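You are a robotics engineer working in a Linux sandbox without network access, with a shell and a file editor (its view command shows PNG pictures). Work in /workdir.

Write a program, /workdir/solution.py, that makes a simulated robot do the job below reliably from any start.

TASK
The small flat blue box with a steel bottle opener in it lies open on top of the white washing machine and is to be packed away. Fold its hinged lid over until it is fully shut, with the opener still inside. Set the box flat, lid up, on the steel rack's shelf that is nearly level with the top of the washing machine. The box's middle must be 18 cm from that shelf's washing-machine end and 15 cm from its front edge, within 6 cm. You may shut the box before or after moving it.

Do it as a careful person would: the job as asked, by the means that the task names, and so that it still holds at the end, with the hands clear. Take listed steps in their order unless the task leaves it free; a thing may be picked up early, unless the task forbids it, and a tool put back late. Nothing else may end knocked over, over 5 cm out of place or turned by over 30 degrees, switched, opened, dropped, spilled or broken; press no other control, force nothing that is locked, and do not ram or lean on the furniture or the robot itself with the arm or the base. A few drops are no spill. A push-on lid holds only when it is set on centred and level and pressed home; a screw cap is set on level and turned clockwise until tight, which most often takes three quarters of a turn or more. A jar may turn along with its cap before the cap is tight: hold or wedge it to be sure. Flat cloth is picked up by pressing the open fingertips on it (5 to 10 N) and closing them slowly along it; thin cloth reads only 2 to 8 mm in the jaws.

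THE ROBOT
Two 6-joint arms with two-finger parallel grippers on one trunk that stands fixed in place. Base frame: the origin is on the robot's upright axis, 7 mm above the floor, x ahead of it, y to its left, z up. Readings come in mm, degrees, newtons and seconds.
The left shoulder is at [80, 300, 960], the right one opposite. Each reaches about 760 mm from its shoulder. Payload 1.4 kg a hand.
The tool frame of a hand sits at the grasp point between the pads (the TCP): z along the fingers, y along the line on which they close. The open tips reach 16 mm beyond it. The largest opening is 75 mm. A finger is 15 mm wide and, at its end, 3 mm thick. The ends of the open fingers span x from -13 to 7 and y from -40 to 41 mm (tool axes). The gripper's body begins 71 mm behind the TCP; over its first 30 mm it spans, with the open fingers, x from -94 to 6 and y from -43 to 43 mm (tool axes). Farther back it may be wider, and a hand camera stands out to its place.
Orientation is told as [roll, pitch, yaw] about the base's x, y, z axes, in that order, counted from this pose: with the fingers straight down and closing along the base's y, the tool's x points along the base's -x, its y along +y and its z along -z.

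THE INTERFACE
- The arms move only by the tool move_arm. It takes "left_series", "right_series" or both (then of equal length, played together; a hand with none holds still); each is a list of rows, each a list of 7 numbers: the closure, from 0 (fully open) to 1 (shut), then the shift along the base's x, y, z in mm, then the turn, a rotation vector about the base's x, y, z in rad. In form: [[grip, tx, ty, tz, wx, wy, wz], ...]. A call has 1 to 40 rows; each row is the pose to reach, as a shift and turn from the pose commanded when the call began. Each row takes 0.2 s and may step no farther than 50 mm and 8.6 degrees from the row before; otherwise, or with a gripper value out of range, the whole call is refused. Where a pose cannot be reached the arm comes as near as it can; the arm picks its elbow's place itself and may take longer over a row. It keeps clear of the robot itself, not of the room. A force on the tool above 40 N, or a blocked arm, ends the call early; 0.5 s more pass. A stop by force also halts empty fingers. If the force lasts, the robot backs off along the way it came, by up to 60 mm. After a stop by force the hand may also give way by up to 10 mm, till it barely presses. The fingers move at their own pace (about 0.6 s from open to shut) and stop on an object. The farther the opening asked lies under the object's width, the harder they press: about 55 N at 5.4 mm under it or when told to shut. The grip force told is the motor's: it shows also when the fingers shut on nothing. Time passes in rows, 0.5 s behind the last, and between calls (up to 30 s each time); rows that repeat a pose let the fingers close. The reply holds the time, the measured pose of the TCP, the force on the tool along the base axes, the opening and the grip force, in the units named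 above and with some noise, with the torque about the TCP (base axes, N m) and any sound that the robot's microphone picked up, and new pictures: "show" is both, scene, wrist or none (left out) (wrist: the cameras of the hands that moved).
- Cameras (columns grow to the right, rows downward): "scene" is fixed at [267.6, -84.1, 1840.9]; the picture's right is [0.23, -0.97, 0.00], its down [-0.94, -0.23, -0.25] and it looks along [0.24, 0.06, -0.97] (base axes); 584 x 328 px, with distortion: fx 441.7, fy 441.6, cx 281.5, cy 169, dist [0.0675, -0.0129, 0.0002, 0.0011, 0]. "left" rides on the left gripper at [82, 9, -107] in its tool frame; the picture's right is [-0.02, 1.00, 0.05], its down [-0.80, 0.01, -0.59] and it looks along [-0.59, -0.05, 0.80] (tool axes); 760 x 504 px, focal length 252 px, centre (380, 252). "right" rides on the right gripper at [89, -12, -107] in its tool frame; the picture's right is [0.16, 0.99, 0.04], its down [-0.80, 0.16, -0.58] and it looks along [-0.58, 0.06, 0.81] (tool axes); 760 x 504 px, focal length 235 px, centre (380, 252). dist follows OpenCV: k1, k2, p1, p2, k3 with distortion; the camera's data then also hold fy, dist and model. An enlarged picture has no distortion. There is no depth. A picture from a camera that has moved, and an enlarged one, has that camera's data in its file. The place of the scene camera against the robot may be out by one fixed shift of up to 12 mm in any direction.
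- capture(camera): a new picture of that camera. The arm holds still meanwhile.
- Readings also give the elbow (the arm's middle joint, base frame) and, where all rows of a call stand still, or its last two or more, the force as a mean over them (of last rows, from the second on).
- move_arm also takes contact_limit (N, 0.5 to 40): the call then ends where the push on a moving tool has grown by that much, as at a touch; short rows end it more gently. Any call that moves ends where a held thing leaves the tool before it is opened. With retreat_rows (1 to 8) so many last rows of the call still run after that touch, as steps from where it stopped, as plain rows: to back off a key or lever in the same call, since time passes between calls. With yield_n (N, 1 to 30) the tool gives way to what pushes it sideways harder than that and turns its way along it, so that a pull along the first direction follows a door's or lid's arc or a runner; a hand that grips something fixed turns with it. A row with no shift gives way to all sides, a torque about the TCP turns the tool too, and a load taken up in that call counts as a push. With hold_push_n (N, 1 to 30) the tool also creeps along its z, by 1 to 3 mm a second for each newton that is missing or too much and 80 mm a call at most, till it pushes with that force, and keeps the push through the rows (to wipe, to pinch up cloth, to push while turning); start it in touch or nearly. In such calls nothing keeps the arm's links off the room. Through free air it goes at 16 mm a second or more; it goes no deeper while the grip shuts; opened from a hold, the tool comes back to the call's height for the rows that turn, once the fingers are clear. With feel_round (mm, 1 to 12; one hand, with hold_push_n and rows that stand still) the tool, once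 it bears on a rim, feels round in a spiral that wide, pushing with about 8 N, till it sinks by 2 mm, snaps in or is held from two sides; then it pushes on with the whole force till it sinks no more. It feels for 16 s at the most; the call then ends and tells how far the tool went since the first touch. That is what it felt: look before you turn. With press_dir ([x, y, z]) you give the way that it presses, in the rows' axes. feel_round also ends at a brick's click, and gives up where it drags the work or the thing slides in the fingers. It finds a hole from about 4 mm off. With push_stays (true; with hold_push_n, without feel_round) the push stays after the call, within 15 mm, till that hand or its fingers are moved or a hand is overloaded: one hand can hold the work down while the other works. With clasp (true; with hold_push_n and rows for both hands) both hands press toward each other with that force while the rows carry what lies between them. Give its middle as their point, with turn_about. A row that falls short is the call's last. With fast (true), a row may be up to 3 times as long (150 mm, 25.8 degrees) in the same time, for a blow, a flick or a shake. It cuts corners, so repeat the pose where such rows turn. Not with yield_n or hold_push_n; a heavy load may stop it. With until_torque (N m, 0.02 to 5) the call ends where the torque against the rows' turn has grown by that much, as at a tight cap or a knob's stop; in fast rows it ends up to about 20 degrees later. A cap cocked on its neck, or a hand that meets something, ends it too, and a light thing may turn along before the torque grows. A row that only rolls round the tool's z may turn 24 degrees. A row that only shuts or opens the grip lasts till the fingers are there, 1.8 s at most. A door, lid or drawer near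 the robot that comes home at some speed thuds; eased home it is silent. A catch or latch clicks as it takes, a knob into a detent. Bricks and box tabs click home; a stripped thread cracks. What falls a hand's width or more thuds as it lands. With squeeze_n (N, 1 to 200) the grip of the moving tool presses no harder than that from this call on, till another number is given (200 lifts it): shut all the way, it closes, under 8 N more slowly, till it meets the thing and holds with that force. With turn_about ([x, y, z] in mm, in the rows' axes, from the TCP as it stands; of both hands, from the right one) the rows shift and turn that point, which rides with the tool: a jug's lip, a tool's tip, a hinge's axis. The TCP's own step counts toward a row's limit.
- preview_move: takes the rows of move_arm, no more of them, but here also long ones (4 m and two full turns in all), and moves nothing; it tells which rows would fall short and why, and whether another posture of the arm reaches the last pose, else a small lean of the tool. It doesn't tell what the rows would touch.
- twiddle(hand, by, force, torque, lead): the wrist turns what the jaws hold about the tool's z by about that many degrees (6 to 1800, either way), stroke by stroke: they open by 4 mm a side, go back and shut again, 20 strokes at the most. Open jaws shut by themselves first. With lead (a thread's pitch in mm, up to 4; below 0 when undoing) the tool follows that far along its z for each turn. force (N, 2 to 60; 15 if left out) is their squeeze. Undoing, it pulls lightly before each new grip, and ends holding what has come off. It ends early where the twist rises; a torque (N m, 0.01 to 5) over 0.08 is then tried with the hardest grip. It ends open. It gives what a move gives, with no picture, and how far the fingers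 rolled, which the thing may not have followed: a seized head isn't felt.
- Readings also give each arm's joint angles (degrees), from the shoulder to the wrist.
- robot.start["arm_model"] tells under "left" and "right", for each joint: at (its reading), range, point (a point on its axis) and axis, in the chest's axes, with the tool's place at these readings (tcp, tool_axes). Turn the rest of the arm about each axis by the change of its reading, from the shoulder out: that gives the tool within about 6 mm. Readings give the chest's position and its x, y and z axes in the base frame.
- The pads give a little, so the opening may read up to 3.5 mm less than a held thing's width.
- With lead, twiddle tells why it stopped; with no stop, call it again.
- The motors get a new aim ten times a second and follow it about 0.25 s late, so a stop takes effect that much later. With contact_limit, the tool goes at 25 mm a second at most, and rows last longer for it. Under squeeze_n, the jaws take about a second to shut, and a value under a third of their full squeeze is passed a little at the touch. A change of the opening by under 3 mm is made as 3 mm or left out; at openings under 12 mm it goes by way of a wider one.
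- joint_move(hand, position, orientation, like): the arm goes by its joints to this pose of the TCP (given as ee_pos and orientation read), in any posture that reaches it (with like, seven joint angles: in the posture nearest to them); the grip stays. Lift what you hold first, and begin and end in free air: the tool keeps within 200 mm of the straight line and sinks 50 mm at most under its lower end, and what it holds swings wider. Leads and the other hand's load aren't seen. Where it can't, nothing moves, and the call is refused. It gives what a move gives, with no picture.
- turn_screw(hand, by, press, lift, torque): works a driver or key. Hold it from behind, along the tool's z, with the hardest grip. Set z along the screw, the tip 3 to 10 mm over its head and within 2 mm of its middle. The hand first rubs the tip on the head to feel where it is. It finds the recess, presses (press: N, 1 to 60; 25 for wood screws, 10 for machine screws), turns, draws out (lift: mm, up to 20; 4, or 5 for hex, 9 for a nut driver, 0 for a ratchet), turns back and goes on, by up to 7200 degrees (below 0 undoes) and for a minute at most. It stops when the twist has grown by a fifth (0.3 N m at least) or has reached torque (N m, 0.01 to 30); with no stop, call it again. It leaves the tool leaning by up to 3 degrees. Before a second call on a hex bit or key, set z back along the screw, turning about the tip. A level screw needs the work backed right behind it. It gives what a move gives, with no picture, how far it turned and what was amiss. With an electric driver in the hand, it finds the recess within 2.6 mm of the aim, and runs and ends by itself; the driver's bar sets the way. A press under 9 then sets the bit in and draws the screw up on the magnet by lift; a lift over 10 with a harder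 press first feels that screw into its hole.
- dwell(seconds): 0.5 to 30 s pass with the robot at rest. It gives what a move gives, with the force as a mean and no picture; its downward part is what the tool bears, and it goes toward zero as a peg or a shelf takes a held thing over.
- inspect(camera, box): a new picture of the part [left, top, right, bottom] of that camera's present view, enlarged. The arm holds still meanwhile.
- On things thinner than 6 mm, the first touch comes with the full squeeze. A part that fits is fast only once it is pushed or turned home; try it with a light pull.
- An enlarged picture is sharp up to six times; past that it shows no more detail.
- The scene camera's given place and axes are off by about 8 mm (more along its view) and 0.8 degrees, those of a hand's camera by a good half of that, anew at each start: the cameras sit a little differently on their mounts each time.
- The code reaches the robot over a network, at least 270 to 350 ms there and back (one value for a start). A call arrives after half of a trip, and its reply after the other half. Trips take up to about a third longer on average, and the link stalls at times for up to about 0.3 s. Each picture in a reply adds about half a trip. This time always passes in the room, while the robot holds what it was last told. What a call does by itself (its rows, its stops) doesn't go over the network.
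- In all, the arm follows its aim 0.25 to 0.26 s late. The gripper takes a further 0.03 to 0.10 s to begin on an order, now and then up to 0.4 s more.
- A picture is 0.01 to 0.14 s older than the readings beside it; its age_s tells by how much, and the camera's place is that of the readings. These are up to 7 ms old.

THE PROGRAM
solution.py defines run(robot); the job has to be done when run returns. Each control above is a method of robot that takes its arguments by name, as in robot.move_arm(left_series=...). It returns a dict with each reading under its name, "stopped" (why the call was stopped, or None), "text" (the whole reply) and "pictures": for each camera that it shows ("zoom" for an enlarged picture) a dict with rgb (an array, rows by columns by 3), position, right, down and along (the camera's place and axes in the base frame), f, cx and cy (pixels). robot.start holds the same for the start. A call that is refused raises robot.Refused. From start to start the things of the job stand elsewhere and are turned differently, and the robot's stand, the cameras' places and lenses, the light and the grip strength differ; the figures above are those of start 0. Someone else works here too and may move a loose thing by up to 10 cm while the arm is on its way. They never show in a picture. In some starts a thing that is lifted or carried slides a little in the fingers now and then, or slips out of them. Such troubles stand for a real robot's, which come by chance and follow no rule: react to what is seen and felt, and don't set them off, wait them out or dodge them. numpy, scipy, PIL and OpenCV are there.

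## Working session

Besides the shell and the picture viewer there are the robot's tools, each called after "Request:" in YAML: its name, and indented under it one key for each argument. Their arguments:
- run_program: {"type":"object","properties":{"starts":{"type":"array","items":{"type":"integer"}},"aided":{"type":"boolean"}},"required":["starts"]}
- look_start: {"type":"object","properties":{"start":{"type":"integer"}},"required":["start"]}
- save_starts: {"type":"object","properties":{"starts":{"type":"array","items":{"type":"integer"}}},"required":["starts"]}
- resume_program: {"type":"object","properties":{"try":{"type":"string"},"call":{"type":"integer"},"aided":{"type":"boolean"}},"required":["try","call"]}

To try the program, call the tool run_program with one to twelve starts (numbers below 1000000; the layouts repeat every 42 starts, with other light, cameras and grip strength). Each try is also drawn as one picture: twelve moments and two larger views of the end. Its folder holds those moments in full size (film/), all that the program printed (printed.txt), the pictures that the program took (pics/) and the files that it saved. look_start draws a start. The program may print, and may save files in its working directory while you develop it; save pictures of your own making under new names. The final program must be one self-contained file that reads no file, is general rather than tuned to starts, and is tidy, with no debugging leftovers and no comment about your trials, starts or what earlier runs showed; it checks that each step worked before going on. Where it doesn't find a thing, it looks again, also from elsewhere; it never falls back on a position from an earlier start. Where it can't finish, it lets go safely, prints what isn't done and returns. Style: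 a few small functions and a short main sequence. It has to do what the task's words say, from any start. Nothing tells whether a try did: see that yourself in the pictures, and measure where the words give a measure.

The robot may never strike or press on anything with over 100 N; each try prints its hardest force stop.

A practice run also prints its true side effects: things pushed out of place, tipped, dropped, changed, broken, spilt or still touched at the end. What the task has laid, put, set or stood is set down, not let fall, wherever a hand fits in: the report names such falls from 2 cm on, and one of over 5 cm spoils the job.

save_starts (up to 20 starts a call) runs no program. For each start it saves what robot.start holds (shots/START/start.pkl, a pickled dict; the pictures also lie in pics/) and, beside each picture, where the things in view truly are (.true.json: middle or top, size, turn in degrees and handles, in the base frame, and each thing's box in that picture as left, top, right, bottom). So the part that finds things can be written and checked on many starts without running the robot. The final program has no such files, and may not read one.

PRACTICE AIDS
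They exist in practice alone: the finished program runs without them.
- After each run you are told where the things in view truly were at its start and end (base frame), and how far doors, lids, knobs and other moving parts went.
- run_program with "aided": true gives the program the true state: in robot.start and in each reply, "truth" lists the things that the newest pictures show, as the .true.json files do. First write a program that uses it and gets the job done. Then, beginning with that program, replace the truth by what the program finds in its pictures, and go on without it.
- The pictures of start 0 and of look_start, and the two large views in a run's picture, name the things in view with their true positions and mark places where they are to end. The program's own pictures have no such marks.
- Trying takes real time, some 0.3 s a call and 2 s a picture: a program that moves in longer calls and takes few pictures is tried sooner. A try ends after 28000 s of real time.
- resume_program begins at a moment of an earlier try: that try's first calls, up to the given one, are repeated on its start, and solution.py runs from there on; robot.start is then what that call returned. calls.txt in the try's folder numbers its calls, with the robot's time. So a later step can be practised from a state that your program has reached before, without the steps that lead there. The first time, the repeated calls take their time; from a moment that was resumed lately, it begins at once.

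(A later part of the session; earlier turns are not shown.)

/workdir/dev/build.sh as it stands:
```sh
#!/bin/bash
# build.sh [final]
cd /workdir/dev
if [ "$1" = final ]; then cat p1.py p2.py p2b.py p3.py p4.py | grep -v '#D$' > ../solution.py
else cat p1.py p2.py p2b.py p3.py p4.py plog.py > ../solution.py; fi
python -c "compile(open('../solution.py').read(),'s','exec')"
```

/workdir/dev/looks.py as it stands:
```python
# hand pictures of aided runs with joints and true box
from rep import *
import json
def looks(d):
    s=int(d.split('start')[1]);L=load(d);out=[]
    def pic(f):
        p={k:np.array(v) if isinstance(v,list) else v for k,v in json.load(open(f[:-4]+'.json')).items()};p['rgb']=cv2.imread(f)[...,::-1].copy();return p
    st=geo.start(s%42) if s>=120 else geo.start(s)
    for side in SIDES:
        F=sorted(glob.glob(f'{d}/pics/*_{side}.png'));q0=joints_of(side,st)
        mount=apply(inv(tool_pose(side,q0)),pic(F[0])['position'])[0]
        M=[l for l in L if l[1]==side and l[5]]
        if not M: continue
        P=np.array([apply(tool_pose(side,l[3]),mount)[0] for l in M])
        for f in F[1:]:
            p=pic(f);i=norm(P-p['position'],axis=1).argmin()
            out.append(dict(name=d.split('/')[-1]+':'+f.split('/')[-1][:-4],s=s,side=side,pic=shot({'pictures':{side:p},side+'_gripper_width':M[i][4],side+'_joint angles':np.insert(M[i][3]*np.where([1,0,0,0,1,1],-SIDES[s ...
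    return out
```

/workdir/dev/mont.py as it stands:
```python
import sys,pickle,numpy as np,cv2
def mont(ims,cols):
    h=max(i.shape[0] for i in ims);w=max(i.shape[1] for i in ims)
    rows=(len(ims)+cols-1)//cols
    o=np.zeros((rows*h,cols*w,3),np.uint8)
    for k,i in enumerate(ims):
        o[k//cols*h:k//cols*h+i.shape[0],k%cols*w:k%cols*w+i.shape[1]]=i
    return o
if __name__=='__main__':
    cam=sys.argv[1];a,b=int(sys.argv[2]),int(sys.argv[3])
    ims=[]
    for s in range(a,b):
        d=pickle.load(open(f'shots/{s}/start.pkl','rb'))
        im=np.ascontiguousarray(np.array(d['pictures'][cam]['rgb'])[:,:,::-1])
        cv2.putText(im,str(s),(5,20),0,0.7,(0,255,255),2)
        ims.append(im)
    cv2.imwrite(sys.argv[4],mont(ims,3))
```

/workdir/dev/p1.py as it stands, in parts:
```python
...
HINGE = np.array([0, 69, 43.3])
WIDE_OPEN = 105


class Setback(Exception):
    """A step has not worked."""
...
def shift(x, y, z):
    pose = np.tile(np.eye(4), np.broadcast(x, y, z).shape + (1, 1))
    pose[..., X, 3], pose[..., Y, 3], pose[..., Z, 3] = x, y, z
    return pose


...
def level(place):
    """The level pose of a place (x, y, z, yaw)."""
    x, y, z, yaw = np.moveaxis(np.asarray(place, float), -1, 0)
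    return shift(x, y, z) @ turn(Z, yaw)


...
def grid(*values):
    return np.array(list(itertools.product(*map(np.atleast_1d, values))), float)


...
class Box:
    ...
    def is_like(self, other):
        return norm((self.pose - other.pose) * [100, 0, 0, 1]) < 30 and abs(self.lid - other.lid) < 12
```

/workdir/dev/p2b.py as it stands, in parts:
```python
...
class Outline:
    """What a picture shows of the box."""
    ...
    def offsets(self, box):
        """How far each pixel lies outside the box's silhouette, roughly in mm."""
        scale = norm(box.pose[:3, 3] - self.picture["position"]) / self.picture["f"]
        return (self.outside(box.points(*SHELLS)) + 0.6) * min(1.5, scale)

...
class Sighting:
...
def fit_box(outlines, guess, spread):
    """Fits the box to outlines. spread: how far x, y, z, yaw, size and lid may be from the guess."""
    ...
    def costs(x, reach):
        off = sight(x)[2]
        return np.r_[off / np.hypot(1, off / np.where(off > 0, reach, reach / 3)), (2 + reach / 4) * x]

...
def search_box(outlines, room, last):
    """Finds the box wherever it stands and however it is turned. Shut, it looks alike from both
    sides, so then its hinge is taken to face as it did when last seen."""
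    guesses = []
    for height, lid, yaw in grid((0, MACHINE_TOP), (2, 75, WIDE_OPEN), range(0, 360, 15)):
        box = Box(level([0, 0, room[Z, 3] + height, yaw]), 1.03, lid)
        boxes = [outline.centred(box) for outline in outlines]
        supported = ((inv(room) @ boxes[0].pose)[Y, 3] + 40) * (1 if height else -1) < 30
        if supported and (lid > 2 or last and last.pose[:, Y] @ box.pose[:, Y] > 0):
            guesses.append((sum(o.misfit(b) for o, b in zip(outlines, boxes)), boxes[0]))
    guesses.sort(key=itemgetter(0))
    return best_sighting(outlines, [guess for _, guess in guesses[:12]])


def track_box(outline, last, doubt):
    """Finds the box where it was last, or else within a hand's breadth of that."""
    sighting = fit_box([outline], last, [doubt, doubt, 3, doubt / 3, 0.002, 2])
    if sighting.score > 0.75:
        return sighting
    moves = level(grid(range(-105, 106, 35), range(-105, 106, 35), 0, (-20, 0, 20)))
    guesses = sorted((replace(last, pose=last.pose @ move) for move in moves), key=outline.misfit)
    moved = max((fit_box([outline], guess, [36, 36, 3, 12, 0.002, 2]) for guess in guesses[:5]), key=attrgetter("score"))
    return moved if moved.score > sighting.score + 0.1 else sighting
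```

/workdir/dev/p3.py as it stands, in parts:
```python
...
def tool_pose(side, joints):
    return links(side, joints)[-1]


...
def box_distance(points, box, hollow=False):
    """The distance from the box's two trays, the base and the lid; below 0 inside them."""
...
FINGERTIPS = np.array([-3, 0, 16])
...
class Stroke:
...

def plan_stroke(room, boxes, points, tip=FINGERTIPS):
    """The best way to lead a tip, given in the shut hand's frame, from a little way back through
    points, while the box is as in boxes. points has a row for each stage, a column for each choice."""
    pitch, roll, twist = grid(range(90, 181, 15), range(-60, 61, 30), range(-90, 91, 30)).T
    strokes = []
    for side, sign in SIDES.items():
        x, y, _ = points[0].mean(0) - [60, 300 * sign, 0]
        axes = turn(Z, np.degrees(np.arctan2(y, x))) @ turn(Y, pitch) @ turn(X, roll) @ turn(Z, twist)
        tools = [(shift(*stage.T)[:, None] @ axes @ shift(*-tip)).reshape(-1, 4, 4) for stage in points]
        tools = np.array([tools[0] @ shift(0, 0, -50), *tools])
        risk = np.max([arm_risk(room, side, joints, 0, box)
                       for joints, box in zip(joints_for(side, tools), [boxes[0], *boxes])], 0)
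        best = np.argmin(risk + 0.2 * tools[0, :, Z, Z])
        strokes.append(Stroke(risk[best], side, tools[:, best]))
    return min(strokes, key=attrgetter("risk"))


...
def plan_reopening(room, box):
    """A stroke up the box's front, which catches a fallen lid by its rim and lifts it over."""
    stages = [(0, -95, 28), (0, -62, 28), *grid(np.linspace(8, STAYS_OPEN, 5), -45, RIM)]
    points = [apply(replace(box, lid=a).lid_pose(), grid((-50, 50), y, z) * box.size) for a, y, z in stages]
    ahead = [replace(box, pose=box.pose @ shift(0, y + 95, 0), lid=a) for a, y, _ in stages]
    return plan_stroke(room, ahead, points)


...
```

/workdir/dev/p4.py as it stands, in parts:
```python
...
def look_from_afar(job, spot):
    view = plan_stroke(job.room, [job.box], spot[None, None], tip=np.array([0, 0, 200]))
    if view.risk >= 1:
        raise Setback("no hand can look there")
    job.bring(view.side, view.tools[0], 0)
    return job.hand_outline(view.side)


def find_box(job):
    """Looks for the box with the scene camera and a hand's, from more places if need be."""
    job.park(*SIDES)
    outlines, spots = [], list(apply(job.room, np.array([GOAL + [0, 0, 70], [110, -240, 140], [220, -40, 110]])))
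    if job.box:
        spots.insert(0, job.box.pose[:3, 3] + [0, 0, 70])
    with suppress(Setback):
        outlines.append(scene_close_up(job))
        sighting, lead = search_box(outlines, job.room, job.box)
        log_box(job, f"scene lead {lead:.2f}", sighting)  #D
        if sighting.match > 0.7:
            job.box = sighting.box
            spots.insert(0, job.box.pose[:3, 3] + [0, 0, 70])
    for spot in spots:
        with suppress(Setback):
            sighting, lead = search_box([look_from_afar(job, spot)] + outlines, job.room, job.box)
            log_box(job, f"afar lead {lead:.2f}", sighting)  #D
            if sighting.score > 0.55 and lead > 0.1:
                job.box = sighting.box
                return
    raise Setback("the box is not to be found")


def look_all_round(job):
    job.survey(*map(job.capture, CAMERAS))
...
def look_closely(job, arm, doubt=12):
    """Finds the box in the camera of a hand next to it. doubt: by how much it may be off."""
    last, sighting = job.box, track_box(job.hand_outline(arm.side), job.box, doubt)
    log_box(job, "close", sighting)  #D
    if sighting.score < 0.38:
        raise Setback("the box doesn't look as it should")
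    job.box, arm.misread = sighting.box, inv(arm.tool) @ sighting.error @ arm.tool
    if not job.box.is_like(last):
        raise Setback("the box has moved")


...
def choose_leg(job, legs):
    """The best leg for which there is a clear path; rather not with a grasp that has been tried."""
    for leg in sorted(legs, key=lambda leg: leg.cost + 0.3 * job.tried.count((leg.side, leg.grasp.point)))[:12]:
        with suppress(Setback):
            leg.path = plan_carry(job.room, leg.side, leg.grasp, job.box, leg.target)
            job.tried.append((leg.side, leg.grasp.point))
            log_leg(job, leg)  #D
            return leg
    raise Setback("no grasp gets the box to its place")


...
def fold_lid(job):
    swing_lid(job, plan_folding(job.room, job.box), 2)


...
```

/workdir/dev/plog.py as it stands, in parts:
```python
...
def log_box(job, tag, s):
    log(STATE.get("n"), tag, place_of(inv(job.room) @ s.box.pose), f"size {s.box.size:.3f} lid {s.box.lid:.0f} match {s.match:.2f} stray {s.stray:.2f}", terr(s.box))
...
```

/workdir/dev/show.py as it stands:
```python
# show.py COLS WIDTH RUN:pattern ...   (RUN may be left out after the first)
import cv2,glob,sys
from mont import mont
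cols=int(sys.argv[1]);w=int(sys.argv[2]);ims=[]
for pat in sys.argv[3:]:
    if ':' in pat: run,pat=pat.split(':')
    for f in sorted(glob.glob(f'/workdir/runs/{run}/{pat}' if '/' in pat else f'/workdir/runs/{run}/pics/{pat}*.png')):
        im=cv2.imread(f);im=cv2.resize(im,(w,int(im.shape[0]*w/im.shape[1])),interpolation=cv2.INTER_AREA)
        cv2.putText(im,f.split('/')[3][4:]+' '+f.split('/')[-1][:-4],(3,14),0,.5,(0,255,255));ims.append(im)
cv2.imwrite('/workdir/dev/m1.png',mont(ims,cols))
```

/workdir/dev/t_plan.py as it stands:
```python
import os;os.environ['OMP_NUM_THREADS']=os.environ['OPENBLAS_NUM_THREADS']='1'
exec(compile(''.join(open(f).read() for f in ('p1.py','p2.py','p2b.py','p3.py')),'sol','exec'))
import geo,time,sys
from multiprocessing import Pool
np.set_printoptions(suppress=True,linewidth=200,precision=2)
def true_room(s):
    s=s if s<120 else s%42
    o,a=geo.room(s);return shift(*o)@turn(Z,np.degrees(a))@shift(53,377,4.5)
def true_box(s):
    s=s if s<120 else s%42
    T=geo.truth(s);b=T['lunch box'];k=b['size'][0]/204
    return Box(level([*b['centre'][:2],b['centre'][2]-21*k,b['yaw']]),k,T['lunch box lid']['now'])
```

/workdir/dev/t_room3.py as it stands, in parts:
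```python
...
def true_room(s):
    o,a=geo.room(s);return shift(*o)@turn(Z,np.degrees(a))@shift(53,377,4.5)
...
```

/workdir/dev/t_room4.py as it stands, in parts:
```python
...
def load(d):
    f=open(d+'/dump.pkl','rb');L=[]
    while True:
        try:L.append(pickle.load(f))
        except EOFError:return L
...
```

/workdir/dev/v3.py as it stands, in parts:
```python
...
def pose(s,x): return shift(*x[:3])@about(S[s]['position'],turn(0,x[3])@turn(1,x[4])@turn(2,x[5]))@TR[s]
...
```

```bash
cd /workdir/dev && ls ../runs/028_start179/pics | grep png | tr '\n' ' '; ls ../runs/028_start170/pics | grep png | tail -8| tr '\n' ' '; cat t_mask.py t_track.py t_low.py
```

```text
000_left.png 000_right.png 000_scene.png 005_scene.png 006_zoom.png 014_right.png 017_right.png 023_right.png 029_right.png 032_right.png 040_right.png 044_right.png 051_right.png 058_left.png 063_left.png 071_scene.png 072_zoom.png 078_right.png 085_left.png 089_left.png 096_scene.png 097_zoom.png 100_right.png 107_left.png 110_left.png 117_scene.png 118_zoom.png 121_right.png 128_left.png 131_left.png 144_left.png 149_left.png 154_left.png 158_scene.png 159_zoom.png 162_right.png 168_left.png 175_left.png from looks import *
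from mont import mont
ims=[]
for name in sys.argv[1:]:
    run=name.split(':')[0];l=[l for l in looks('/workdir/runs/'+run) if l['name'].startswith(name) or name.endswith('#%d'%(l['n']+1))][0];p=l['pic']
    im=p['rgb'][...,::-1].copy();o=Outline(p,true_room(l['s']))
    S=fit_box([o],l['box'],[10,10,3,3,.002,2])
    for P in p['fingers']+list(replace(S.box,pose=S.error@S.box.pose).points(*SHELLS)):
        P=P[(P-p['position'])@p['along']>15]
        cv2.polylines(im,[cv2.convexHull(np.int32(project(p,P)))],True,(0,255,0),1)
    for u in o.pixels: cv2.circle(im,tuple(u.astype(int)),2,(0,0,255),-1)
    cv2.putText(im,f'{name} {S.match:.2f}',(3,20),0,.7,(0,255,255))
    ims.append(cv2.resize(im,(500,332),interpolation=cv2.INTER_AREA))
cv2.imwrite('m1.png',mont(ims,3))
from looks import *
def one(l):
    room=true_room(l['s']);p=l['pic'];b=l['box'];rng=np.random.default_rng(l['n']);T=tool_pose(l['side'],l['q'])
    try:o=Outline(p,room)
    except Setback: return l['name'],None
    ref=fit_box([o],b,[3,3,2,1,.002,1]);out=[]
    def rel(S): return inv(S.error@S.box.pose)@T
    for k in range(4):
        d=np.r_[rng.normal(0,[8,8,4,3])] if k<2 else np.r_[rng.uniform(30,100)*np.array([np.cos(a:=rng.uniform(0,7)),np.sin(a)]),rng.normal(0,4),rng.uniform(-25,25)]
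        t=time.time();S=track_box(o,Box(b.pose@level(d),b.size+rng.normal(0,.007),b.lid),12)
        out.append([norm((rel(S)-rel(ref))[:3,3]),norm((S.box.pose-b.pose)[:2,3]),S.match,S.stray,time.time()-t])
    return l['name'],np.array(out),ref.match
if __name__=='__main__':
    Ls=[l for a in sys.argv[1:] for d in sorted(glob.glob(f'/workdir/runs/{a}_*')) for l in looks(d)]
    Ls=[l for l in Ls if min(abs((z:=(inv(true_room(l['s']))@l['box'].pose)[2,3])),abs(z-70))<5 and 15<box_distance(tool_pose(l['side'],l['q'])[None,:3,3],l['box'])[0]<110]
    R=Pool(2).map(one,Ls);print([r[0] for r in R if r[1] is None]);R=[r for r in R if r[1] is not None]
    A=np.array([r[1] for r in R]);print(len(R))
    for nm,a in (('near',A[:,:2]),('moved',A[:,2:])): print(nm,*np.percentile(a.reshape(-1,5),[0,5,50,95,100],axis=0).T)
    for r in R:
        if r[1][:,0].max()>12: print(r[0],round(r[2],2),*r[1][:,:3].T)
from looks import *
R=[]
for a in sys.argv[1:]:
  for d in sorted(glob.glob(f'/workdir/runs/{a}_*')):
    L={e[0]:e for e in load(d)}
    for l in looks(d):
        if L[l['n']][7]>1 or l['n']>60 and l['s']==142: continue
        try:o=Outline(l['pic'],true_room(l['s']))
        except Setback: continue
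        R.append((round(fit_box([o],l['box'],[10,10,3,3,.002,2]).score,2).item(),l['name']))
R.sort();print(*[r[1] for r in R[:9]])
```

```bash
cd /workdir/dev && python t_mask.py 028_start179:058 028_start179:063 028_start170:154 $(python t_low.py 028 | cut -d' ' -f1-6)
```

```text
(no output)
```

View /workdir/dev/m1.png

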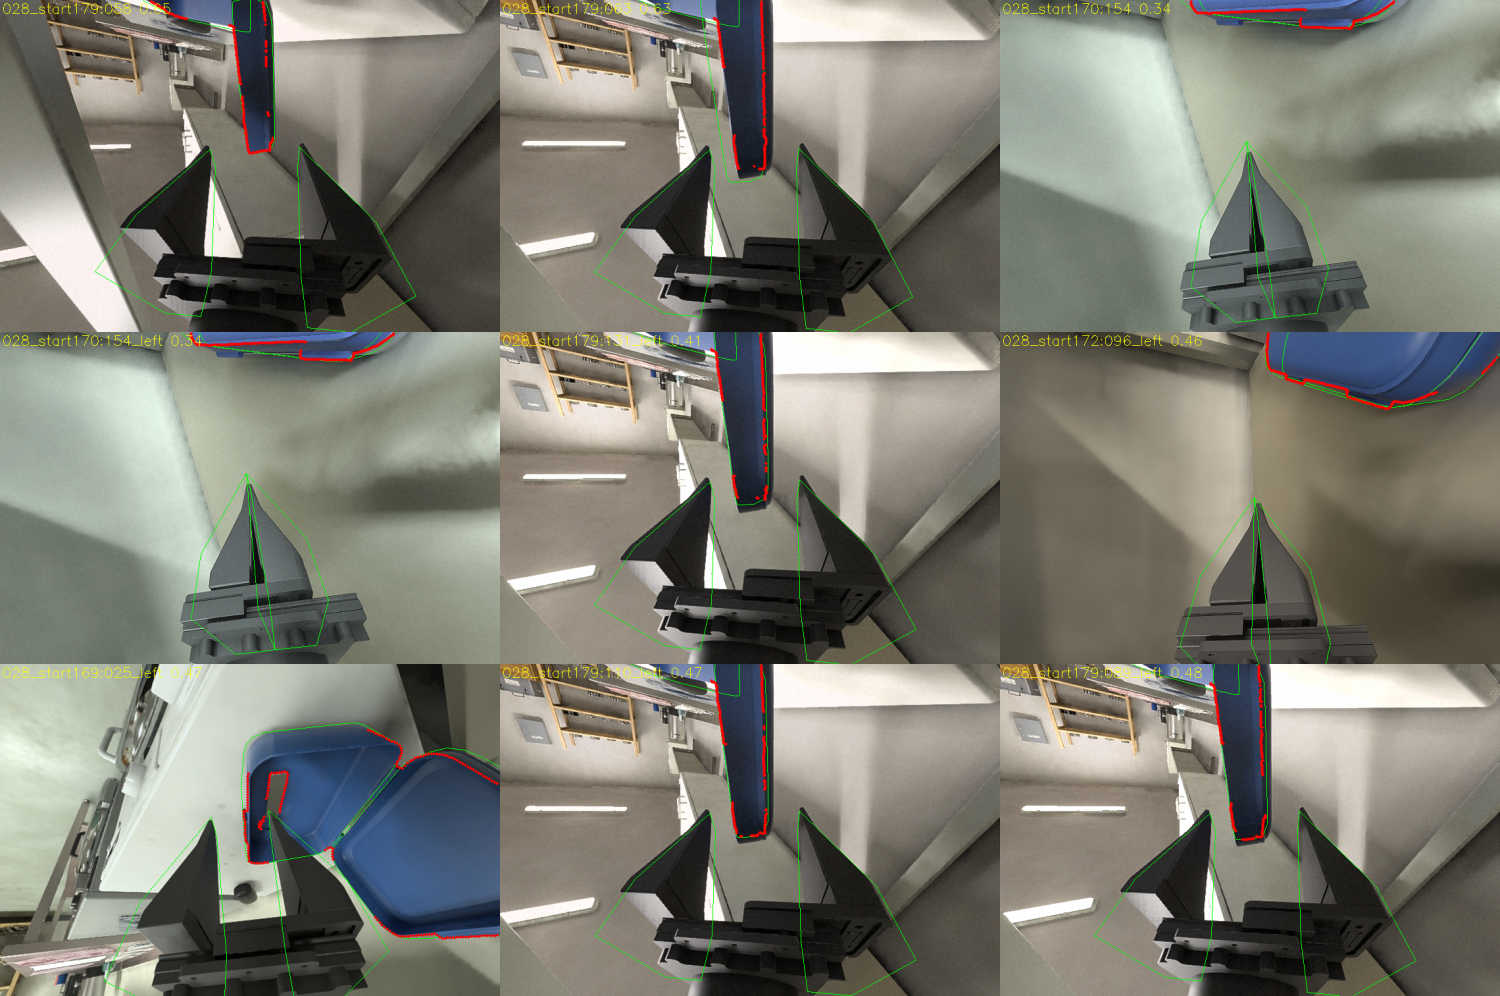

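```bash
cd /workdir/dev && cat > t_track2.py <<'E'
from looks import *
def one(l):
    room=true_room(l['s']);p=l['pic'];b=l['box'];rng=np.random.default_rng(l['n']+l['s']);T=tool_pose(l['side'],l['q'])@shift(0,0,50)
    try:o=Outline(p,room)
    except Setback: return l['name'],None
    ref=fit_box([o],b,[3,3,2,1,.002,1]);out=[]
    def rel(S): return inv(S.error@S.box.pose)@T
    def feat(S,last):
        off=o.offsets(replace(S.box,pose=S.error@S.box.pose))
        return [norm((rel(S)-rel(ref))[:3,3]),norm((S.box.pose-b.pose)*[100,0,0,1]),S.match,np.mean(abs(off)<4),np.mean(abs(off)<6),S.stray,S.box.is_like(last)]
    for k in range(2):
        d=np.r_[rng.normal(0,[7,7,4,2])] if k<1 else np.r_[rng.uniform(40,100)*np.array([np.cos(a:=rng.uniform(0,7)),np.sin(a)]),rng.normal(0,4),rng.uniform(-25,25)]
        last=Box(b.pose@level(d),b.size+rng.normal(0,.007),b.lid)
        S=fit_box([o], last, [12,12,3,4,.002,2])
        moves = level(grid(range(-105, 106, 35), range(-105, 106, 35), 0, (-20, 0, 20)))
        guesses = sorted((replace(last, pose=last.pose @ move) for move in moves), key=o.misfit)
        M = max((fit_box([o], guess, [36, 36, 3, 12, 0.002, 2]) for guess in guesses[:5]), key=attrgetter("score"))
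        out.append([feat(S,last),feat(M,last)])
    return l['name'],np.array(out)
def run(d):
    Ls=[l for l in looks(d) if min(abs((z:=(inv(true_room(l['s']))@l['box'].pose)[2,3])),abs(z-70))<5 and 15<box_distance(tool_pose(l['side'],l['q'])[None,:3,3],l['box'])[0]<120]
    return [one(l) for l in Ls]
if __name__=='__main__':
    R=sum(Pool(2).map(run,[d for a in sys.argv[1:] for d in sorted(glob.glob(f'/workdir/runs/{a}_*'))],1),[])
    print([r[0] for r in R if r[1] is None]);R=[r for r in R if r[1] is not None];pickle.dump(R,open('track.pkl','wb'));print(len(R))
E
time python t_track2.py 022 023 028; cat > t_track3.py <<'E'
import pickle,numpy as np
np.set_printoptions(suppress=True,linewidth=200,precision=2)
R=pickle.load(open('track.pkl','rb'));A=np.array([r[1] for r in R])
print('near local',np.percentile(A[:,0,0,:6],[0,2,50,98,100],axis=0))
for nm,col,acc,mar,low in (('now',2,.75,.1,.38),('m2',2,.75,.3,.38),('m4',3,.85,.15,.6),('m4',3,.8,.2,.6),('m6',4,.9,.1,.65),('m6',4,.85,.15,.65),('none4',3,0,9,.6),('none4',3,0,9,.7),('none6',4,0,9,.75)):
  o=[]
  for k in (0,1):
    S,M=A[:,k,0],A[:,k,1];s=S[:,col]-S[:,5];m=M[:,col]-M[:,5]
    F=np.where(((s<=acc)&(m>s+mar))[:,None],M,S);go=(F[:,col]-F[:,5]>low)&(F[:,6]>0)
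    o.append(f"setback {(~go).sum()} go-bad {(go&(F[:,0]>12)).sum()} far-est {(F[:,1]>35).sum()}")
  print(nm,acc,mar,low,'| near:',o[0],'| moved:',o[1])
E
python t_track3.py
```

```text
[]
246
near local [[ 0.09  1.19  0.34  0.44  0.49  0.  ]
 [ 0.22  2.69  0.46  0.55  0.59  0.  ]
 [ 2.    7.79  0.82  0.92  0.96  0.  ]
 [10.36 16.37  1.    1.    1.    0.  ]
 [21.55 22.76  1.    1.    1.    0.02]]
now 0.75 0.1 0.38 | near: setback 4 go-bad 2 far-est 0 | moved: setback 237 go-bad 1 far-est 28
m2 0.75 0.3 0.38 | near: setback 4 go-bad 2 far-est 0 | moved: setback 234 go-bad 4 far-est 48
m4 0.85 0.15 0.6 | near: setback 14 go-bad 2 far-est 0 | moved: setback 237 go-bad 1 far-est 31
m4 0.8 0.2 0.6 | near: setback 14 go-bad 2 far-est 0 | moved: setback 237 go-bad 1 far-est 33
m6 0.9 0.1 0.65 | near: setback 15 go-bad 2 far-est 0 | moved: setback 237 go-bad 1 far-est 29
m6 0.85 0.15 0.65 | near: setback 15 go-bad 2 far-est 0 | moved: setback 237 go-bad 1 far-est 32
none4 0 9 0.6 | near: setback 14 go-bad 2 far-est 0 | moved: setback 235 go-bad 3 far-est 103
none4 0 9 0.7 | near: setback 35 go-bad 2 far-est 0 | moved: setback 236 go-bad 2 far-est 103
none6 0 9 0.75 | near: setback 32 go-bad 2 far-est 0 | moved: setback 236 go-bad 2 far-est 103
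real	1m46.353s
user	3m29.089s
sys	0m0.431s
```

```bash
cd /workdir/dev && cat >> t_track3.py <<'E'
print()
for low in (.3,.38,.45):
 for st in (.02,.04,.08):
  o=[]
  for k in (0,1):
    S,M=A[:,k,0],A[:,k,1];ok=lambda F:(F[:,2]>low)&(F[:,5]<st)
    F=np.where((~(ok(S)&(S[:,6]>0))&(M[:,2]-M[:,5]>S[:,2]-S[:,5]))[:,None],M,S);go=ok(F)&(F[:,6]>0)
    o.append(f"setback {(~go).sum()} go-bad {(go&(F[:,0]>12)).sum()} far-est {(F[:,1]>35).sum()}")
  print(low,st,'| near:',o[0],'| moved:',o[1])
print([(r[0],r[1][0,0,:3]) for r in R if r[1][0,0,0]>9 or r[1][0,0,5]>.01])
E
python t_track3.py | tail -11
```

```text
0.3 0.02 | near: setback 2 go-bad 3 far-est 0 | moved: setback 222 go-bad 16 far-est 31
0.3 0.04 | near: setback 1 go-bad 3 far-est 0 | moved: setback 222 go-bad 16 far-est 31
0.3 0.08 | near: setback 1 go-bad 3 far-est 0 | moved: setback 222 go-bad 16 far-est 31
0.38 0.02 | near: setback 4 go-bad 3 far-est 0 | moved: setback 231 go-bad 7 far-est 22
0.38 0.04 | near: setback 3 go-bad 3 far-est 0 | moved: setback 231 go-bad 7 far-est 22
0.38 0.08 | near: setback 3 go-bad 3 far-est 0 | moved: setback 231 go-bad 7 far-est 22
0.45 0.02 | near: setback 4 go-bad 3 far-est 0 | moved: setback 233 go-bad 5 far-est 21
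0.45 0.04 | near: setback 3 go-bad 3 far-est 0 | moved: setback 233 go-bad 5 far-est 21
0.45 0.08 | near: setback 3 go-bad 3 far-est 0 | moved: setback 233 go-bad 5 far-est 21
[('022_start152:053_left', array([20.45, 20.4 ,  0.68])), ('022_start158:070_right', array([2.06, 5.6 , 0.48])), ('023_start161:016_right', array([21.55,  3.29,  0.88])), ('023_start163:019_right', array([12.6 , 11.1 ,  0.77])), ('023_start166:052_left', array([11.05, 16.3 ,  0.82])), ('028_start174:092_left', array([17.5 , 22.76,  0.51])), ('028_start179:058_left', array([10.28,  9.87,  0.65]))]
```

```bash
cd /workdir/dev && python - <<'E'
s=open('p2b.py').read()
s=s.replace("    if sighting.score > 0.75:\n","    if sighting.score > 0.45 and sighting.box.is_like(last):\n")
open('p2b.py','w').write(s)
s=open('p4.py').read()
s=s.replace("sighting.score < 0.38","sighting.score < 0.33")
s=s.replace("0.3 * job.tried.count((leg.side, leg.grasp.point)))","0.3 * job.tried.count((leg.side, leg.grasp.point)) ** 2)")
a=s.index('    for spot in spots:');b=s.index('    raise Setback("the box is not to be found")')
s=s[:a]+'''    for spot in spots:
        with suppress(Setback):
            outline = look_from_afar(job, spot)
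            sighting, lead = search_box([outline, *outlines], job.room, job.box)
            log_box(job, f"afar lead {lead:.2f}", sighting)  #D
            if sighting.score > 0.55:
                outlines.insert(0, outline)
                if lead * len(outlines) > 0.2:
                    job.box = sighting.box
                    return
'''+s[b:]
open('p4.py','w').write(s)
E
cp plog.py plog_plain.py; sed -i 's/^def log_step.*/def log_step(job, step):\n    if not STATE.get("forced"):\n        STATE["forced"] = 1; return fold_lid\n    return None if step is move_box else step/' plog.py; ./build.sh; cp plog_plain.py plog.py
```

```text
(no output)
```

Request:
run_program:
  starts: [21,13,33,29]
  aided: true

```text
start 21: the program ran to its end; ended at 90 s after 18 calls; force stops 0; side effects: none; picture: runs/029_start21/film.png
truly, at the start (base frame, mm): lunch box middle [636.0, -180.0, 867.0], turned -37.0 degrees; lunch box lid middle [680.0, -122.0, 965.0], turned to 75.0 degrees (shut 0.0, open 105.0); washing machine program dial middle [389.0, -332.0, 772.0], turned to 0.0 degrees (shut 0.0, open 315.0); washing machine soap drawer middle [493.0, -159.0, 765.0], slid to 0.0 (shut 0.0, open 200.0); washing machine power button middle [385.0, -487.0, 756.0], slid to -0.0 (shut 0.0, open 2.0); bottle opener middle [619.0, -204.0, 852.0], turned -37.0 degrees; washing machine start button middle [377.0, -592.0, 756.0], slid to -0.0 (shut 0.0, open 2.0); glasses case middle [608.0, -552.0, 865.0], turned -87.0 degrees; blue hot box upper catch middle [376.0, 198.0, 511.0], turned to -0.0 degrees (shut 0.0, open 90.0); washing machine door middle [396.0, -340.0, 438.0], turned to 0.0 degrees (shut 0.0, open 130.0)
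truly, at the end (base frame, mm): lunch box middle [636.0, -180.0, 867.0], turned -37.0 degrees; lunch box lid middle [680.0, -122.0, 965.0], turned to 75.0 degrees (shut 0.0, open 105.0); washing machine start button middle [377.0, -592.0, 756.0], slid to -0.0 (shut 0.0, open 2.0); washing machine power button middle [385.0, -487.0, 756.0], slid to -0.0 (shut 0.0, open 2.0); washing machine program dial middle [389.0, -332.0, 772.0], turned to 0.0 degrees (shut 0.0, open 315.0)
truly, parts that move: lunch box lid turns from 0 (shut) to 105 (open) degrees: 75 at the start, 75 to 75 on the way, 75 at the end; washing machine program dial turns from 0 (shut) to 315 (open) degrees: 0 at the start, 0 to 0 on the way, 0 at the end; washing machine soap drawer slides from 0 (shut) to 200 (open) mm: 0 at the start, 0 to 0 on the way, 0 at the end; washing machine power button slides from 0 (shut) to 2 (open) mm: -0 at the start, -0 to -0 on the way, -0 at the end; washing machine start button slides from 0 (shut) to 2 (open) mm: -0 at the start, -0 to -0 on the way, -0 at the end; blue hot box upper catch turns from 0 (shut) to 90 (open) degrees: -0 at the start, -0 to -0 on the way, -0 at the end; washing machine door turns from 0 (shut) to 130 (open) degrees: 0 at the start, 0 to 0 on the way, 0 at the end; tumble dryer water tank slides from 0 (shut) to 200 (open) mm: 0 at the start, 0 to 0 on the way, 0 at the end
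Looking again: the lid is out of reach.
Not done: the box is not at its place and its lid is not shut.

start 13: the program ran to its end; ended at 121 s after 26 calls; force stops 0; side effects: none; picture: runs/029_start13/film.png
truly, at the start (base frame, mm): lunch box middle [471.0, -290.0, 867.0], turned -154.0 degrees; lunch box lid middle [505.0, -360.0, 972.0], turned to 75.1 degrees (shut 0.0, open 105.0); washing machine program dial middle [312.0, -385.0, 771.0], turned to 0.0 degrees (shut 0.0, open 315.0); bottle opener middle [457.0, -264.0, 851.0], turned -154.0 degrees; washing machine soap drawer middle [420.0, -213.0, 764.0], slid to 0.0 (shut 0.0, open 200.0); washing machine power button middle [306.0, -540.0, 755.0], slid to -0.0 (shut 0.0, open 2.0); washing machine start button middle [297.0, -644.0, 755.0], slid to -0.0 (shut 0.0, open 2.0); blue hot box upper catch middle [307.0, 145.0, 510.0], turned to -0.0 degrees (shut 0.0, open 90.0)
truly, at the end (base frame, mm): lunch box middle [482.0, -311.0, 867.0], turned -144.0 degrees; lunch box lid middle [551.0, -405.0, 960.0], turned to 105.0 degrees (shut 0.0, open 105.0); washing machine power button middle [306.0, -540.0, 755.0], slid to -0.0 (shut 0.0, open 2.0); washing machine start button middle [297.0, -644.0, 755.0], slid to -0.0 (shut 0.0, open 2.0); washing machine program dial middle [312.0, -385.0, 771.0], turned to 0.0 degrees (shut 0.0, open 315.0)
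truly, parts that move: lunch box lid turns from 0 (shut) to 105 (open) degrees: 75.1 at the start, 2.6 to 105 on the way, 105 at the end; washing machine program dial turns from 0 (shut) to 315 (open) degrees: 0 at the start, 0 to 0 on the way, 0 at the end; washing machine soap drawer slides from 0 (shut) to 200 (open) mm: 0 at the start, 0 to 0 on the way, 0 at the end; washing machine power button slides from 0 (shut) to 2 (open) mm: -0 at the start, -0 to -0 on the way, -0 at the end; washing machine start button slides from 0 (shut) to 2 (open) mm: -0 at the start, -0 to -0 on the way, -0 at the end; blue hot box upper catch turns from 0 (shut) to 90 (open) degrees: -0 at the start, -0 to -0 on the way, -0 at the end
Not done: the box is not at its place and its lid is not shut.

start 33: the program ran to its end; ended at 106 s after 24 calls; force stops 0; side effects: none; picture: runs/029_start33/film.png
truly, at the start (base frame, mm): lunch box middle [493.0, -249.0, 879.0], turned 40.0 degrees; lunch box lid middle [451.0, -199.0, 974.0], turned to 71.3 degrees (shut 0.0, open 105.0); washing machine program dial middle [310.0, -394.0, 785.0], turned to 0.0 degrees (shut 0.0, open 315.0); bottle opener middle [513.0, -272.0, 865.0], turned 40.0 degrees; washing machine power button middle [309.0, -550.0, 769.0], slid to -0.0 (shut 0.0, open 2.0); washing machine soap drawer middle [411.0, -219.0, 778.0], slid to 0.0 (shut 0.0, open 200.0); glasses case middle [551.0, -559.0, 878.0], turned -39.0 degrees; washing machine start button middle [303.0, -654.0, 769.0], slid to -0.0 (shut 0.0, open 2.0); blue hot box upper catch middle [287.0, 135.0, 524.0], turned to -0.0 degrees (shut 0.0, open 90.0); washing machine door middle [317.0, -402.0, 451.0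], turned to 0.0 degrees (shut 0.0, open 130.0)
truly, at the end (base frame, mm): lunch box middle [485.0, -232.0, 879.0], turned 33.0 degrees; lunch box lid middle [486.0, -233.0, 926.0], turned to 2.6 degrees (shut 0.0, open 105.0); washing machine power button middle [309.0, -550.0, 769.0], slid to -0.0 (shut 0.0, open 2.0); washing machine program dial middle [310.0, -394.0, 785.0], turned to 0.0 degrees (shut 0.0, open 315.0); washing machine start button middle [303.0, -654.0, 769.0], slid to -0.0 (shut 0.0, open 2.0)
truly, parts that move: lunch box lid turns from 0 (shut) to 105 (open) degrees: 71.3 at the start, 2.6 to 71.3 on the way, 2.6 at the end; washing machine program dial turns from 0 (shut) to 315 (open) degrees: 0 at the start, 0 to 0 on the way, 0 at the end; washing machine power button slides from 0 (shut) to 2 (open) mm: -0 at the start, -0 to -0 on the way, -0 at the end; washing machine soap drawer slides from 0 (shut) to 200 (open) mm: 0 at the start, 0 to 0 on the way, 0 at the end; washing machine start button slides from 0 (shut) to 2 (open) mm: -0 at the start, -0 to -0 on the way, -0 at the end; blue hot box upper catch turns from 0 (shut) to 90 (open) degrees: -0 at the start, -0 to -0 on the way, -0 at the end; washing machine door turns from 0 (shut) to 130 (open) degrees: 0 at the start, 0 to 0 on the way, 0 at the end
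Not done: the box is not at its place and its lid is not shut.

start 29: the program ran to its end; ended at 91 s after 18 calls; force stops 0; side effects: none; picture: runs/029_start29/film.png
truly, at the start (base frame, mm): lunch box middle [498.0, -166.0, 864.0], turned -68.0 degrees; lunch box lid middle [567.0, -138.0, 965.0], turned to 75.0 degrees (shut 0.0, open 105.0); washing machine program dial middle [424.0, -315.0, 769.0], turned to 0.0 degrees (shut 0.0, open 315.0); bottle opener middle [470.0, -178.0, 848.0], turned -68.0 degrees; washing machine power button middle [449.0, -468.0, 753.0], slid to -0.0 (shut 0.0, open 2.0); washing machine soap drawer middle [495.0, -125.0, 762.0], slid to 0.0 (shut 0.0, open 200.0); washing machine start button middle [460.0, -573.0, 753.0], slid to -0.0 (shut 0.0, open 2.0); glasses case middle [722.0, -502.0, 861.0], turned -128.0 degrees; blue hot box upper catch middle [313.0, 203.0, 507.0], turned to -0.0 degrees (shut 0.0, open 90.0)
truly, at the end (base frame, mm): lunch box middle [498.0, -166.0, 864.0], turned -68.0 degrees; lunch box lid middle [567.0, -138.0, 965.0], turned to 75.0 degrees (shut 0.0, open 105.0)
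truly, parts that move: lunch box lid turns from 0 (shut) to 105 (open) degrees: 75 at the start, 75 to 75 on the way, 75 at the end; washing machine program dial turns from 0 (shut) to 315 (open) degrees: 0 at the start, 0 to 0 on the way, 0 at the end; washing machine power button slides from 0 (shut) to 2 (open) mm: -0 at the start, -0 to -0 on the way, -0 at the end; washing machine soap drawer slides from 0 (shut) to 200 (open) mm: 0 at the start, 0 to 0 on the way, 0 at the end; washing machine start button slides from 0 (shut) to 2 (open) mm: -0 at the start, -0 to -0 on the way, -0 at the end; blue hot box upper catch turns from 0 (shut) to 90 (open) degrees: -0 at the start, -0 to -0 on the way, -0 at the end
Looking again: the lid is out of reach.
Not done: the box is not at its place and its lid is not shut.
```

```bash
cd /workdir/dev; tail -n 13 ../runs/029_start33/log.txt | cut -c1-150; cat > t_tip.py <<'E'
from rep import *
d='/workdir/runs/'+sys.argv[1];a,b=map(int,sys.argv[2:4])
for n,side,rows,q,op,bx,w,tilt,heard in load(d):
    if a<=n<=b: T=inv(bx['pose'])@tool_pose(side,q)@shift(*FINGERTIPS);print(n,'tip',T[:3,3].round(),'z',T[:3,2],'x',T[:3,0],bx['lid'],round(bx['size'],2))
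E
python t_tip.py 029_start33 14 23; python t_tip.py 029_start13 17 24; ls ../runs/029_start33/pics | grep png | tail -3; python show.py 2 600 $(ls ../runs/029_start33/pics | grep png | tail -2 | sed 's/^/029_start33:/; s/.png//')
```

```text
  13 t66 r n14 lag [-3.7 -0.9 -2. ] dq [ 0.2 -0.3  0.3  0.5  0.4  0.5] F [-4.  1. -2.] w 0.0   
  14 t69 r n9 lag [ 1.2 -0.  -0.6] dq [-0.2  0.5 -0.5  0.3 -0.3 -0.1] F [4. 0. 2.] w 0.0   
15 close [ 111.5 -211.3   74.    44. ] size 0.976 lid 3 match 0.81 stray 0.00 ERR [ 4.4  8.5 -0.6  1. ] size -0.4 lid 0.7 tilt 0
STEP reopen_lid
  16 t78 r n37 lag [-1.5  0.1  2.6] dq [ 0.1 -0.9  0.9 -0.3  0.2 -0.5] F [-6.  4. -2.] w 0.0   
17 close [ 109.2 -219.    72.6   45.7] size 0.976 lid 3 match 0.70 stray 0.00 ERR [ 1.8  1.  -1.9  2.7] size -0.4 lid 0.8 tilt 0
  18 t82 r n9 lag [ 1.4 -1.7  7.1] dq [-0.3 -0.6 -0.4  0.2 -0.6 -0.2] F [-0. -1.  1.] w 0.0   
  19 t83 r n3 lag [ 0.8 -0.5  4.1] dq [-0.2 -0.4 -0.1  0.  -0.4 -0.2] F [-7.  2. -0.] w 0.0   
  20 t84 r n2 lag [-0.  -1.   3.8] dq [-0.2 -0.1 -0.6  0.6 -0.3 -0.2] F [-6.  3. -1.] w 0.0   
  21 t93 r n39 lag [ 1.3 -0.1 -1.9] dq [-0.2  0.8 -0.4  0.3 -0.4 -0.3] F [ 5. -2.  2.] w 0.0   
  22 t96 r n12 lag [-3.9  1.2  2.5] dq [ 0.2 -1.   0.8  0.2  0.6  0.3] F [-3.  2. -0.] w 0.0   
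23 close [  91.4 -214.3   73.1   40.2] size 0.976 lid 105 match 0.58 stray 0.00 ERR [ -7.7 -10.4  -1.5   4.1] size -0.4 lid 102.2 tilt 0
  24 t106 r n39 lag [ 1.  -2.3 -0.7] dq [ 0.1  0.2  0.  -0.5 -0.3  0.1] F [ 0. -3.  2.] w 0.0   
14 tip [-51. 108. 144.] z [ 0.49 -0.22 -0.84] x [-0.34 -0.94  0.04] 2.6 0.98
16 tip [ -64. -100.   71.] z [ 0.5   0.22 -0.84] x [-0.4   0.92  0.01] 2.6 0.98
18 tip [ -45. -100.   25.] z [ 0.47  0.2  -0.86] x [-0.43  0.9  -0.02] 2.6 0.98
19 tip [-45. -96.  15.] z [ 0.45  0.21 -0.87] x [-0.44  0.9  -0.  ] 2.6 0.98
20 tip [-47. -97.  18.] z [ 0.45  0.21 -0.87] x [-0.43  0.9  -0.  ] 2.6 0.98
21 tip [-63.  45. 142.] z [ 0.42  0.28 -0.86] x [-0.54  0.84  0.  ] 2.6 0.98
22 tip [-49. -56.  90.] z [ 0.42  0.26 -0.87] x [-0.54  0.84 -0.01] 2.6 0.98
17 tip [  8. -16. 182.] z [-0.56  0.28 -0.78] x [ 0.7  -0.34 -0.63] 2.6 1.08
18 tip [  55. -130.   69.] z [-0.34  0.56 -0.75] x [0.42 0.81 0.42] 2.6 1.08
20 tip [ 53. -98.  32.] z [-0.35  0.58 -0.74] x [0.42 0.8  0.43] 2.6 1.08
21 tip [ 54. -95.  28.] z [-0.34  0.59 -0.74] x [0.42 0.79 0.44] 2.6 1.08
22 tip [ 74.  53. 167.] z [-0.22  0.64 -0.74] x [0.55 0.71 0.45] 105.0 1.08
23 tip [ 46. -59. 108.] z [-0.23  0.63 -0.74] x [0.55 0.71 0.44] 105.0 1.08
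022_right.png
025_right.png
033_right.png
```

View /workdir/dev/m1.png

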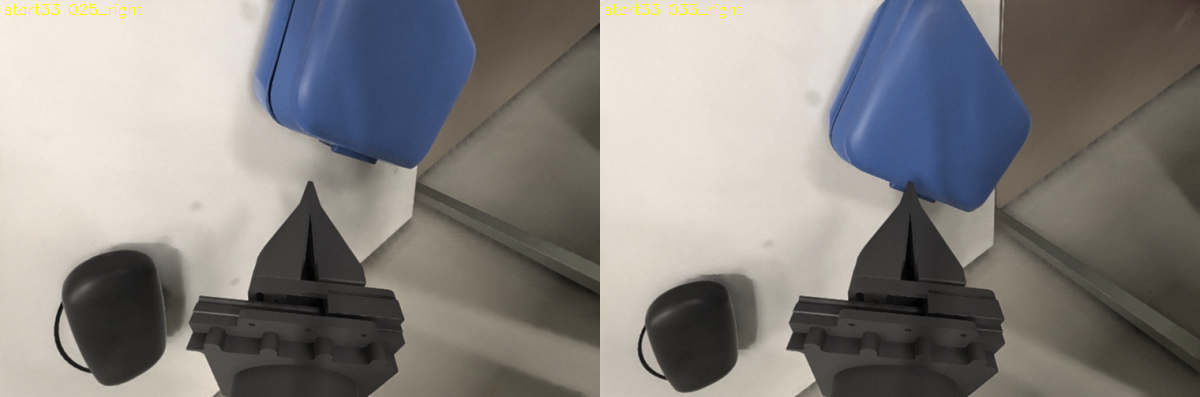

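```bash
cd /workdir/dev && python - <<'E'
s=open('p3.py').read()
s=s.replace('''def plan_stroke(room, boxes, points, tip=FINGERTIPS):
    """The best way to lead a tip, given in the shut hand's frame, from a little way back through
    points, while the box is as in boxes. points has a row for each stage, a column for each choice."""''','''def plan_stroke(room, boxes, points, tip=FINGERTIPS, pointing=(0, 0, -0.2)):
    """The best way to lead a tip, given in the shut hand's frame, from a little way back through
    points, while the box is as in boxes. points has a row for each stage, a column for each choice.
    The longer the vector pointing is, the more it matters that the fingers point that way."""''')
s=s.replace('''        best = np.argmin(risk + 0.2 * tools[0, :, Z, Z])
        strokes.append(Stroke(risk[best], side, tools[:, best]))
    return min(strokes, key=attrgetter("risk"))''','''        costs = risk - tools[0, :, :3, Z] @ pointing
        strokes[costs.min()] = Stroke(risk[costs.argmin()], side, tools[:, costs.argmin()])
    return strokes[min(strokes)]''').replace("    strokes = []\n","    strokes = {}\n")
s=s.replace("return plan_stroke(room, ahead, points)","return plan_stroke(room, ahead, points, pointing=box.pose[:3, Y])")
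open('p3.py','w').write(s)
s=open('p2b.py').read()
a=s.index('def track_box(')
s=s[:a]+'''def track_box(outline, last, doubt):
    """Finds the box as it was last, unless it shows clearly better with its lid at another angle,
    or within a hand's breadth of that place."""
    def fit(guess, doubt):
        return fit_box([outline], guess, [doubt, doubt, 3, doubt / 3, 0.002, 2])

    sighting = fit(last, doubt)
    others = [fit(replace(last, lid=lid), doubt) for lid in LID_RESTS]
    if sighting.score < 0.45 or not sighting.box.is_like(last):
        moves = level(grid(range(-105, 106, 35), range(-105, 106, 35), 0, (-20, 0, 20)))
        guesses = sorted((replace(last, pose=last.pose @ move) for move in moves), key=outline.misfit)
        others += [fit(guess, 36) for guess in guesses[:5]]
    other = max(others, key=attrgetter("score"))
    return other if other.score > sighting.score + 0.15 else sighting
'''
s=s.replace("(2, 75, WIDE_OPEN)","LID_RESTS")
open('p2b.py','w').write(s)
s=open('p1.py').read()
s=s.replace("WIDE_OPEN = 105\n","LID_RESTS = AJAR, UPRIGHT, WIDE_OPEN = 2, 75, 105    # the angles at which the loose lid stays\n")
open('p1.py','w').write(s)
E
sed -i 's/(lid > 2 or last/(lid > AJAR or last/' p2b.py; sed -i 's/plan_folding(job.room, job.box), 2)/plan_folding(job.room, job.box), AJAR)/' p4.py
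cat > t_lid.py <<'E'
from looks import *
def one(l):
    room=true_room(l['s']);p=l['pic'];b=l['box'];rng=np.random.default_rng(l['n']+l['s'])
    o=Outline(p,room);last=Box(b.pose@level(rng.normal(0,[5,5,3,2])),b.size+rng.normal(0,.007),b.lid)
    return l['name'],int(np.argmin(abs(np.array(LID_RESTS)-b.lid))),l['opening'],np.array([fit_box([o],replace(last,lid=a),[12,12,3,4,.002,2]).score for a in LID_RESTS])
def run(d):
    Ls=[l for l in looks(d) if min(abs((z:=(inv(true_room(l['s']))@l['box'].pose)[2,3])),abs(z-70))<5 and 5<box_distance(tool_pose(l['side'],l['q'])[None,:3,3],l['box'])[0]<130]
    Ls.sort(key=lambda l:l['n']);R=[one(l) for l in Ls]
    return [(*r,p[1]) for r,p in zip(R,R[:1]+R)]
R=sum(Pool(2).map(run,[d for a in sys.argv[1:] for d in sorted(glob.glob(f'/workdir/runs/{a}_*'))],1),[])
print(len(R),'false:',*[(r[0][4:],r[1],r[3]) for r in R if r[3].max()>r[3][r[1]]+.05],sep='\n')
print('after opening',np.sort([r[3][2]-r[3][1] for r in R if r[1]==2 and r[4]==1 and r[2]==0]))
print('before opening',np.sort([r[3][1]-r[3][2] for r in R if r[1]==1 and r[2]==0]))
print('shut',np.sort([r[3][0]-r[3][1:].max() for r in R if r[1]==0 and r[4]>0]))
E
python t_lid.py 022 023 028 029
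```

```text
281
false:
('start149:065_left', 0, array([0.76, 0.98, 0.79]))
('start149:077_left', 0, array([0.69, 0.58, 0.98]))
('start150:054_left', 0, array([0.68, 0.17, 0.84]))
('start150:063_left', 0, array([0.7 , 0.42, 0.8 ]))
('start152:053_left', 0, array([0.67, 0.5 , 0.83]))
('start155:065_left', 0, array([0.59, 0.46, 0.88]))
('start156:019_right', 1, array([0.21, 0.36, 0.94]))
('start157:083_left', 0, array([0.54, 0.41, 0.78]))
('start159:057_left', 0, array([0.77, 0.36, 0.84]))
('start159:063_left', 0, array([0.74, 0.31, 0.84]))
('start160:063_left', 0, array([0.66, 0.49, 0.88]))
('start160:075_left', 0, array([0.57, 0.65, 0.64]))
('start164:081_left', 0, array([0.74, 0.28, 0.84]))
('start166:062_left', 0, array([0.8 , 0.86, 0.83]))
('start168:072_left', 0, array([0.72, 0.37, 0.83]))
('start169:083_left', 0, array([0.57, 0.36, 0.8 ]))
('start171:082_left', 0, array([0.64, 0.32, 0.91]))
('start172:089_left', 0, array([0.5 , 0.3 , 0.93]))
('start172:096_left', 0, array([0.49, 0.2 , 0.87]))
('start173:087_left', 0, array([0.59, 0.59, 0.65]))
('start174:100_left', 0, array([0.54, 0.63, 0.62]))
('start177:078_left', 0, array([0.52, 0.25, 0.71]))
('start178:095_left', 0, array([0.77, 0.86, 0.86]))
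('start13:023_right', 0, array([0.8 , 0.46, 0.98]))
('start33:022_right', 0, array([0.81, 0.45, 0.98]))
after opening [-0.02  0.06  0.09  0.19  0.26  0.31  0.31  0.36  0.38  0.39  0.44  0.7   0.8 ]
before opening [-0.57  0.11  0.16  0.17  0.19  0.22  0.23  0.24  0.25  0.29  0.3   0.32  0.35  0.38  0.38  0.42  0.45  0.45  0.48  0.56  0.57  0.57  0.58  0.61  0.72  0.74  0.75  0.77  0.77  0.78  0.78  0.8   0.83
  0.83]
shut [-0.29 -0.27 -0.24 -0.23 -0.23 -0.19 -0.17 -0.16 -0.16 -0.1  -0.06 -0.03  0.05  0.12  0.23  0.26  0.29  0.32  0.34  0.36  0.36  0.36  0.38  0.39  0.43  0.43  0.48  0.51  0.57  0.58]
```

```bash
cd /workdir/dev && sed -i 's/ims.append(cv2.resize(im,(500,332),interpolation=cv2.INTER_AREA))/x0=int(np.clip(o.pixels[:,0].mean()-250,0,260));ims.append(im[:300,x0:x0+500])/; s/,2,(0,0,255),-1)/,1,(0,0,255),-1)/' t_mask.py; python t_mask.py 022_start149:077 022_start155:065 023_start160:063 028_start171:082 028_start172:089 029_start33:022
```

```text
(no output)
```

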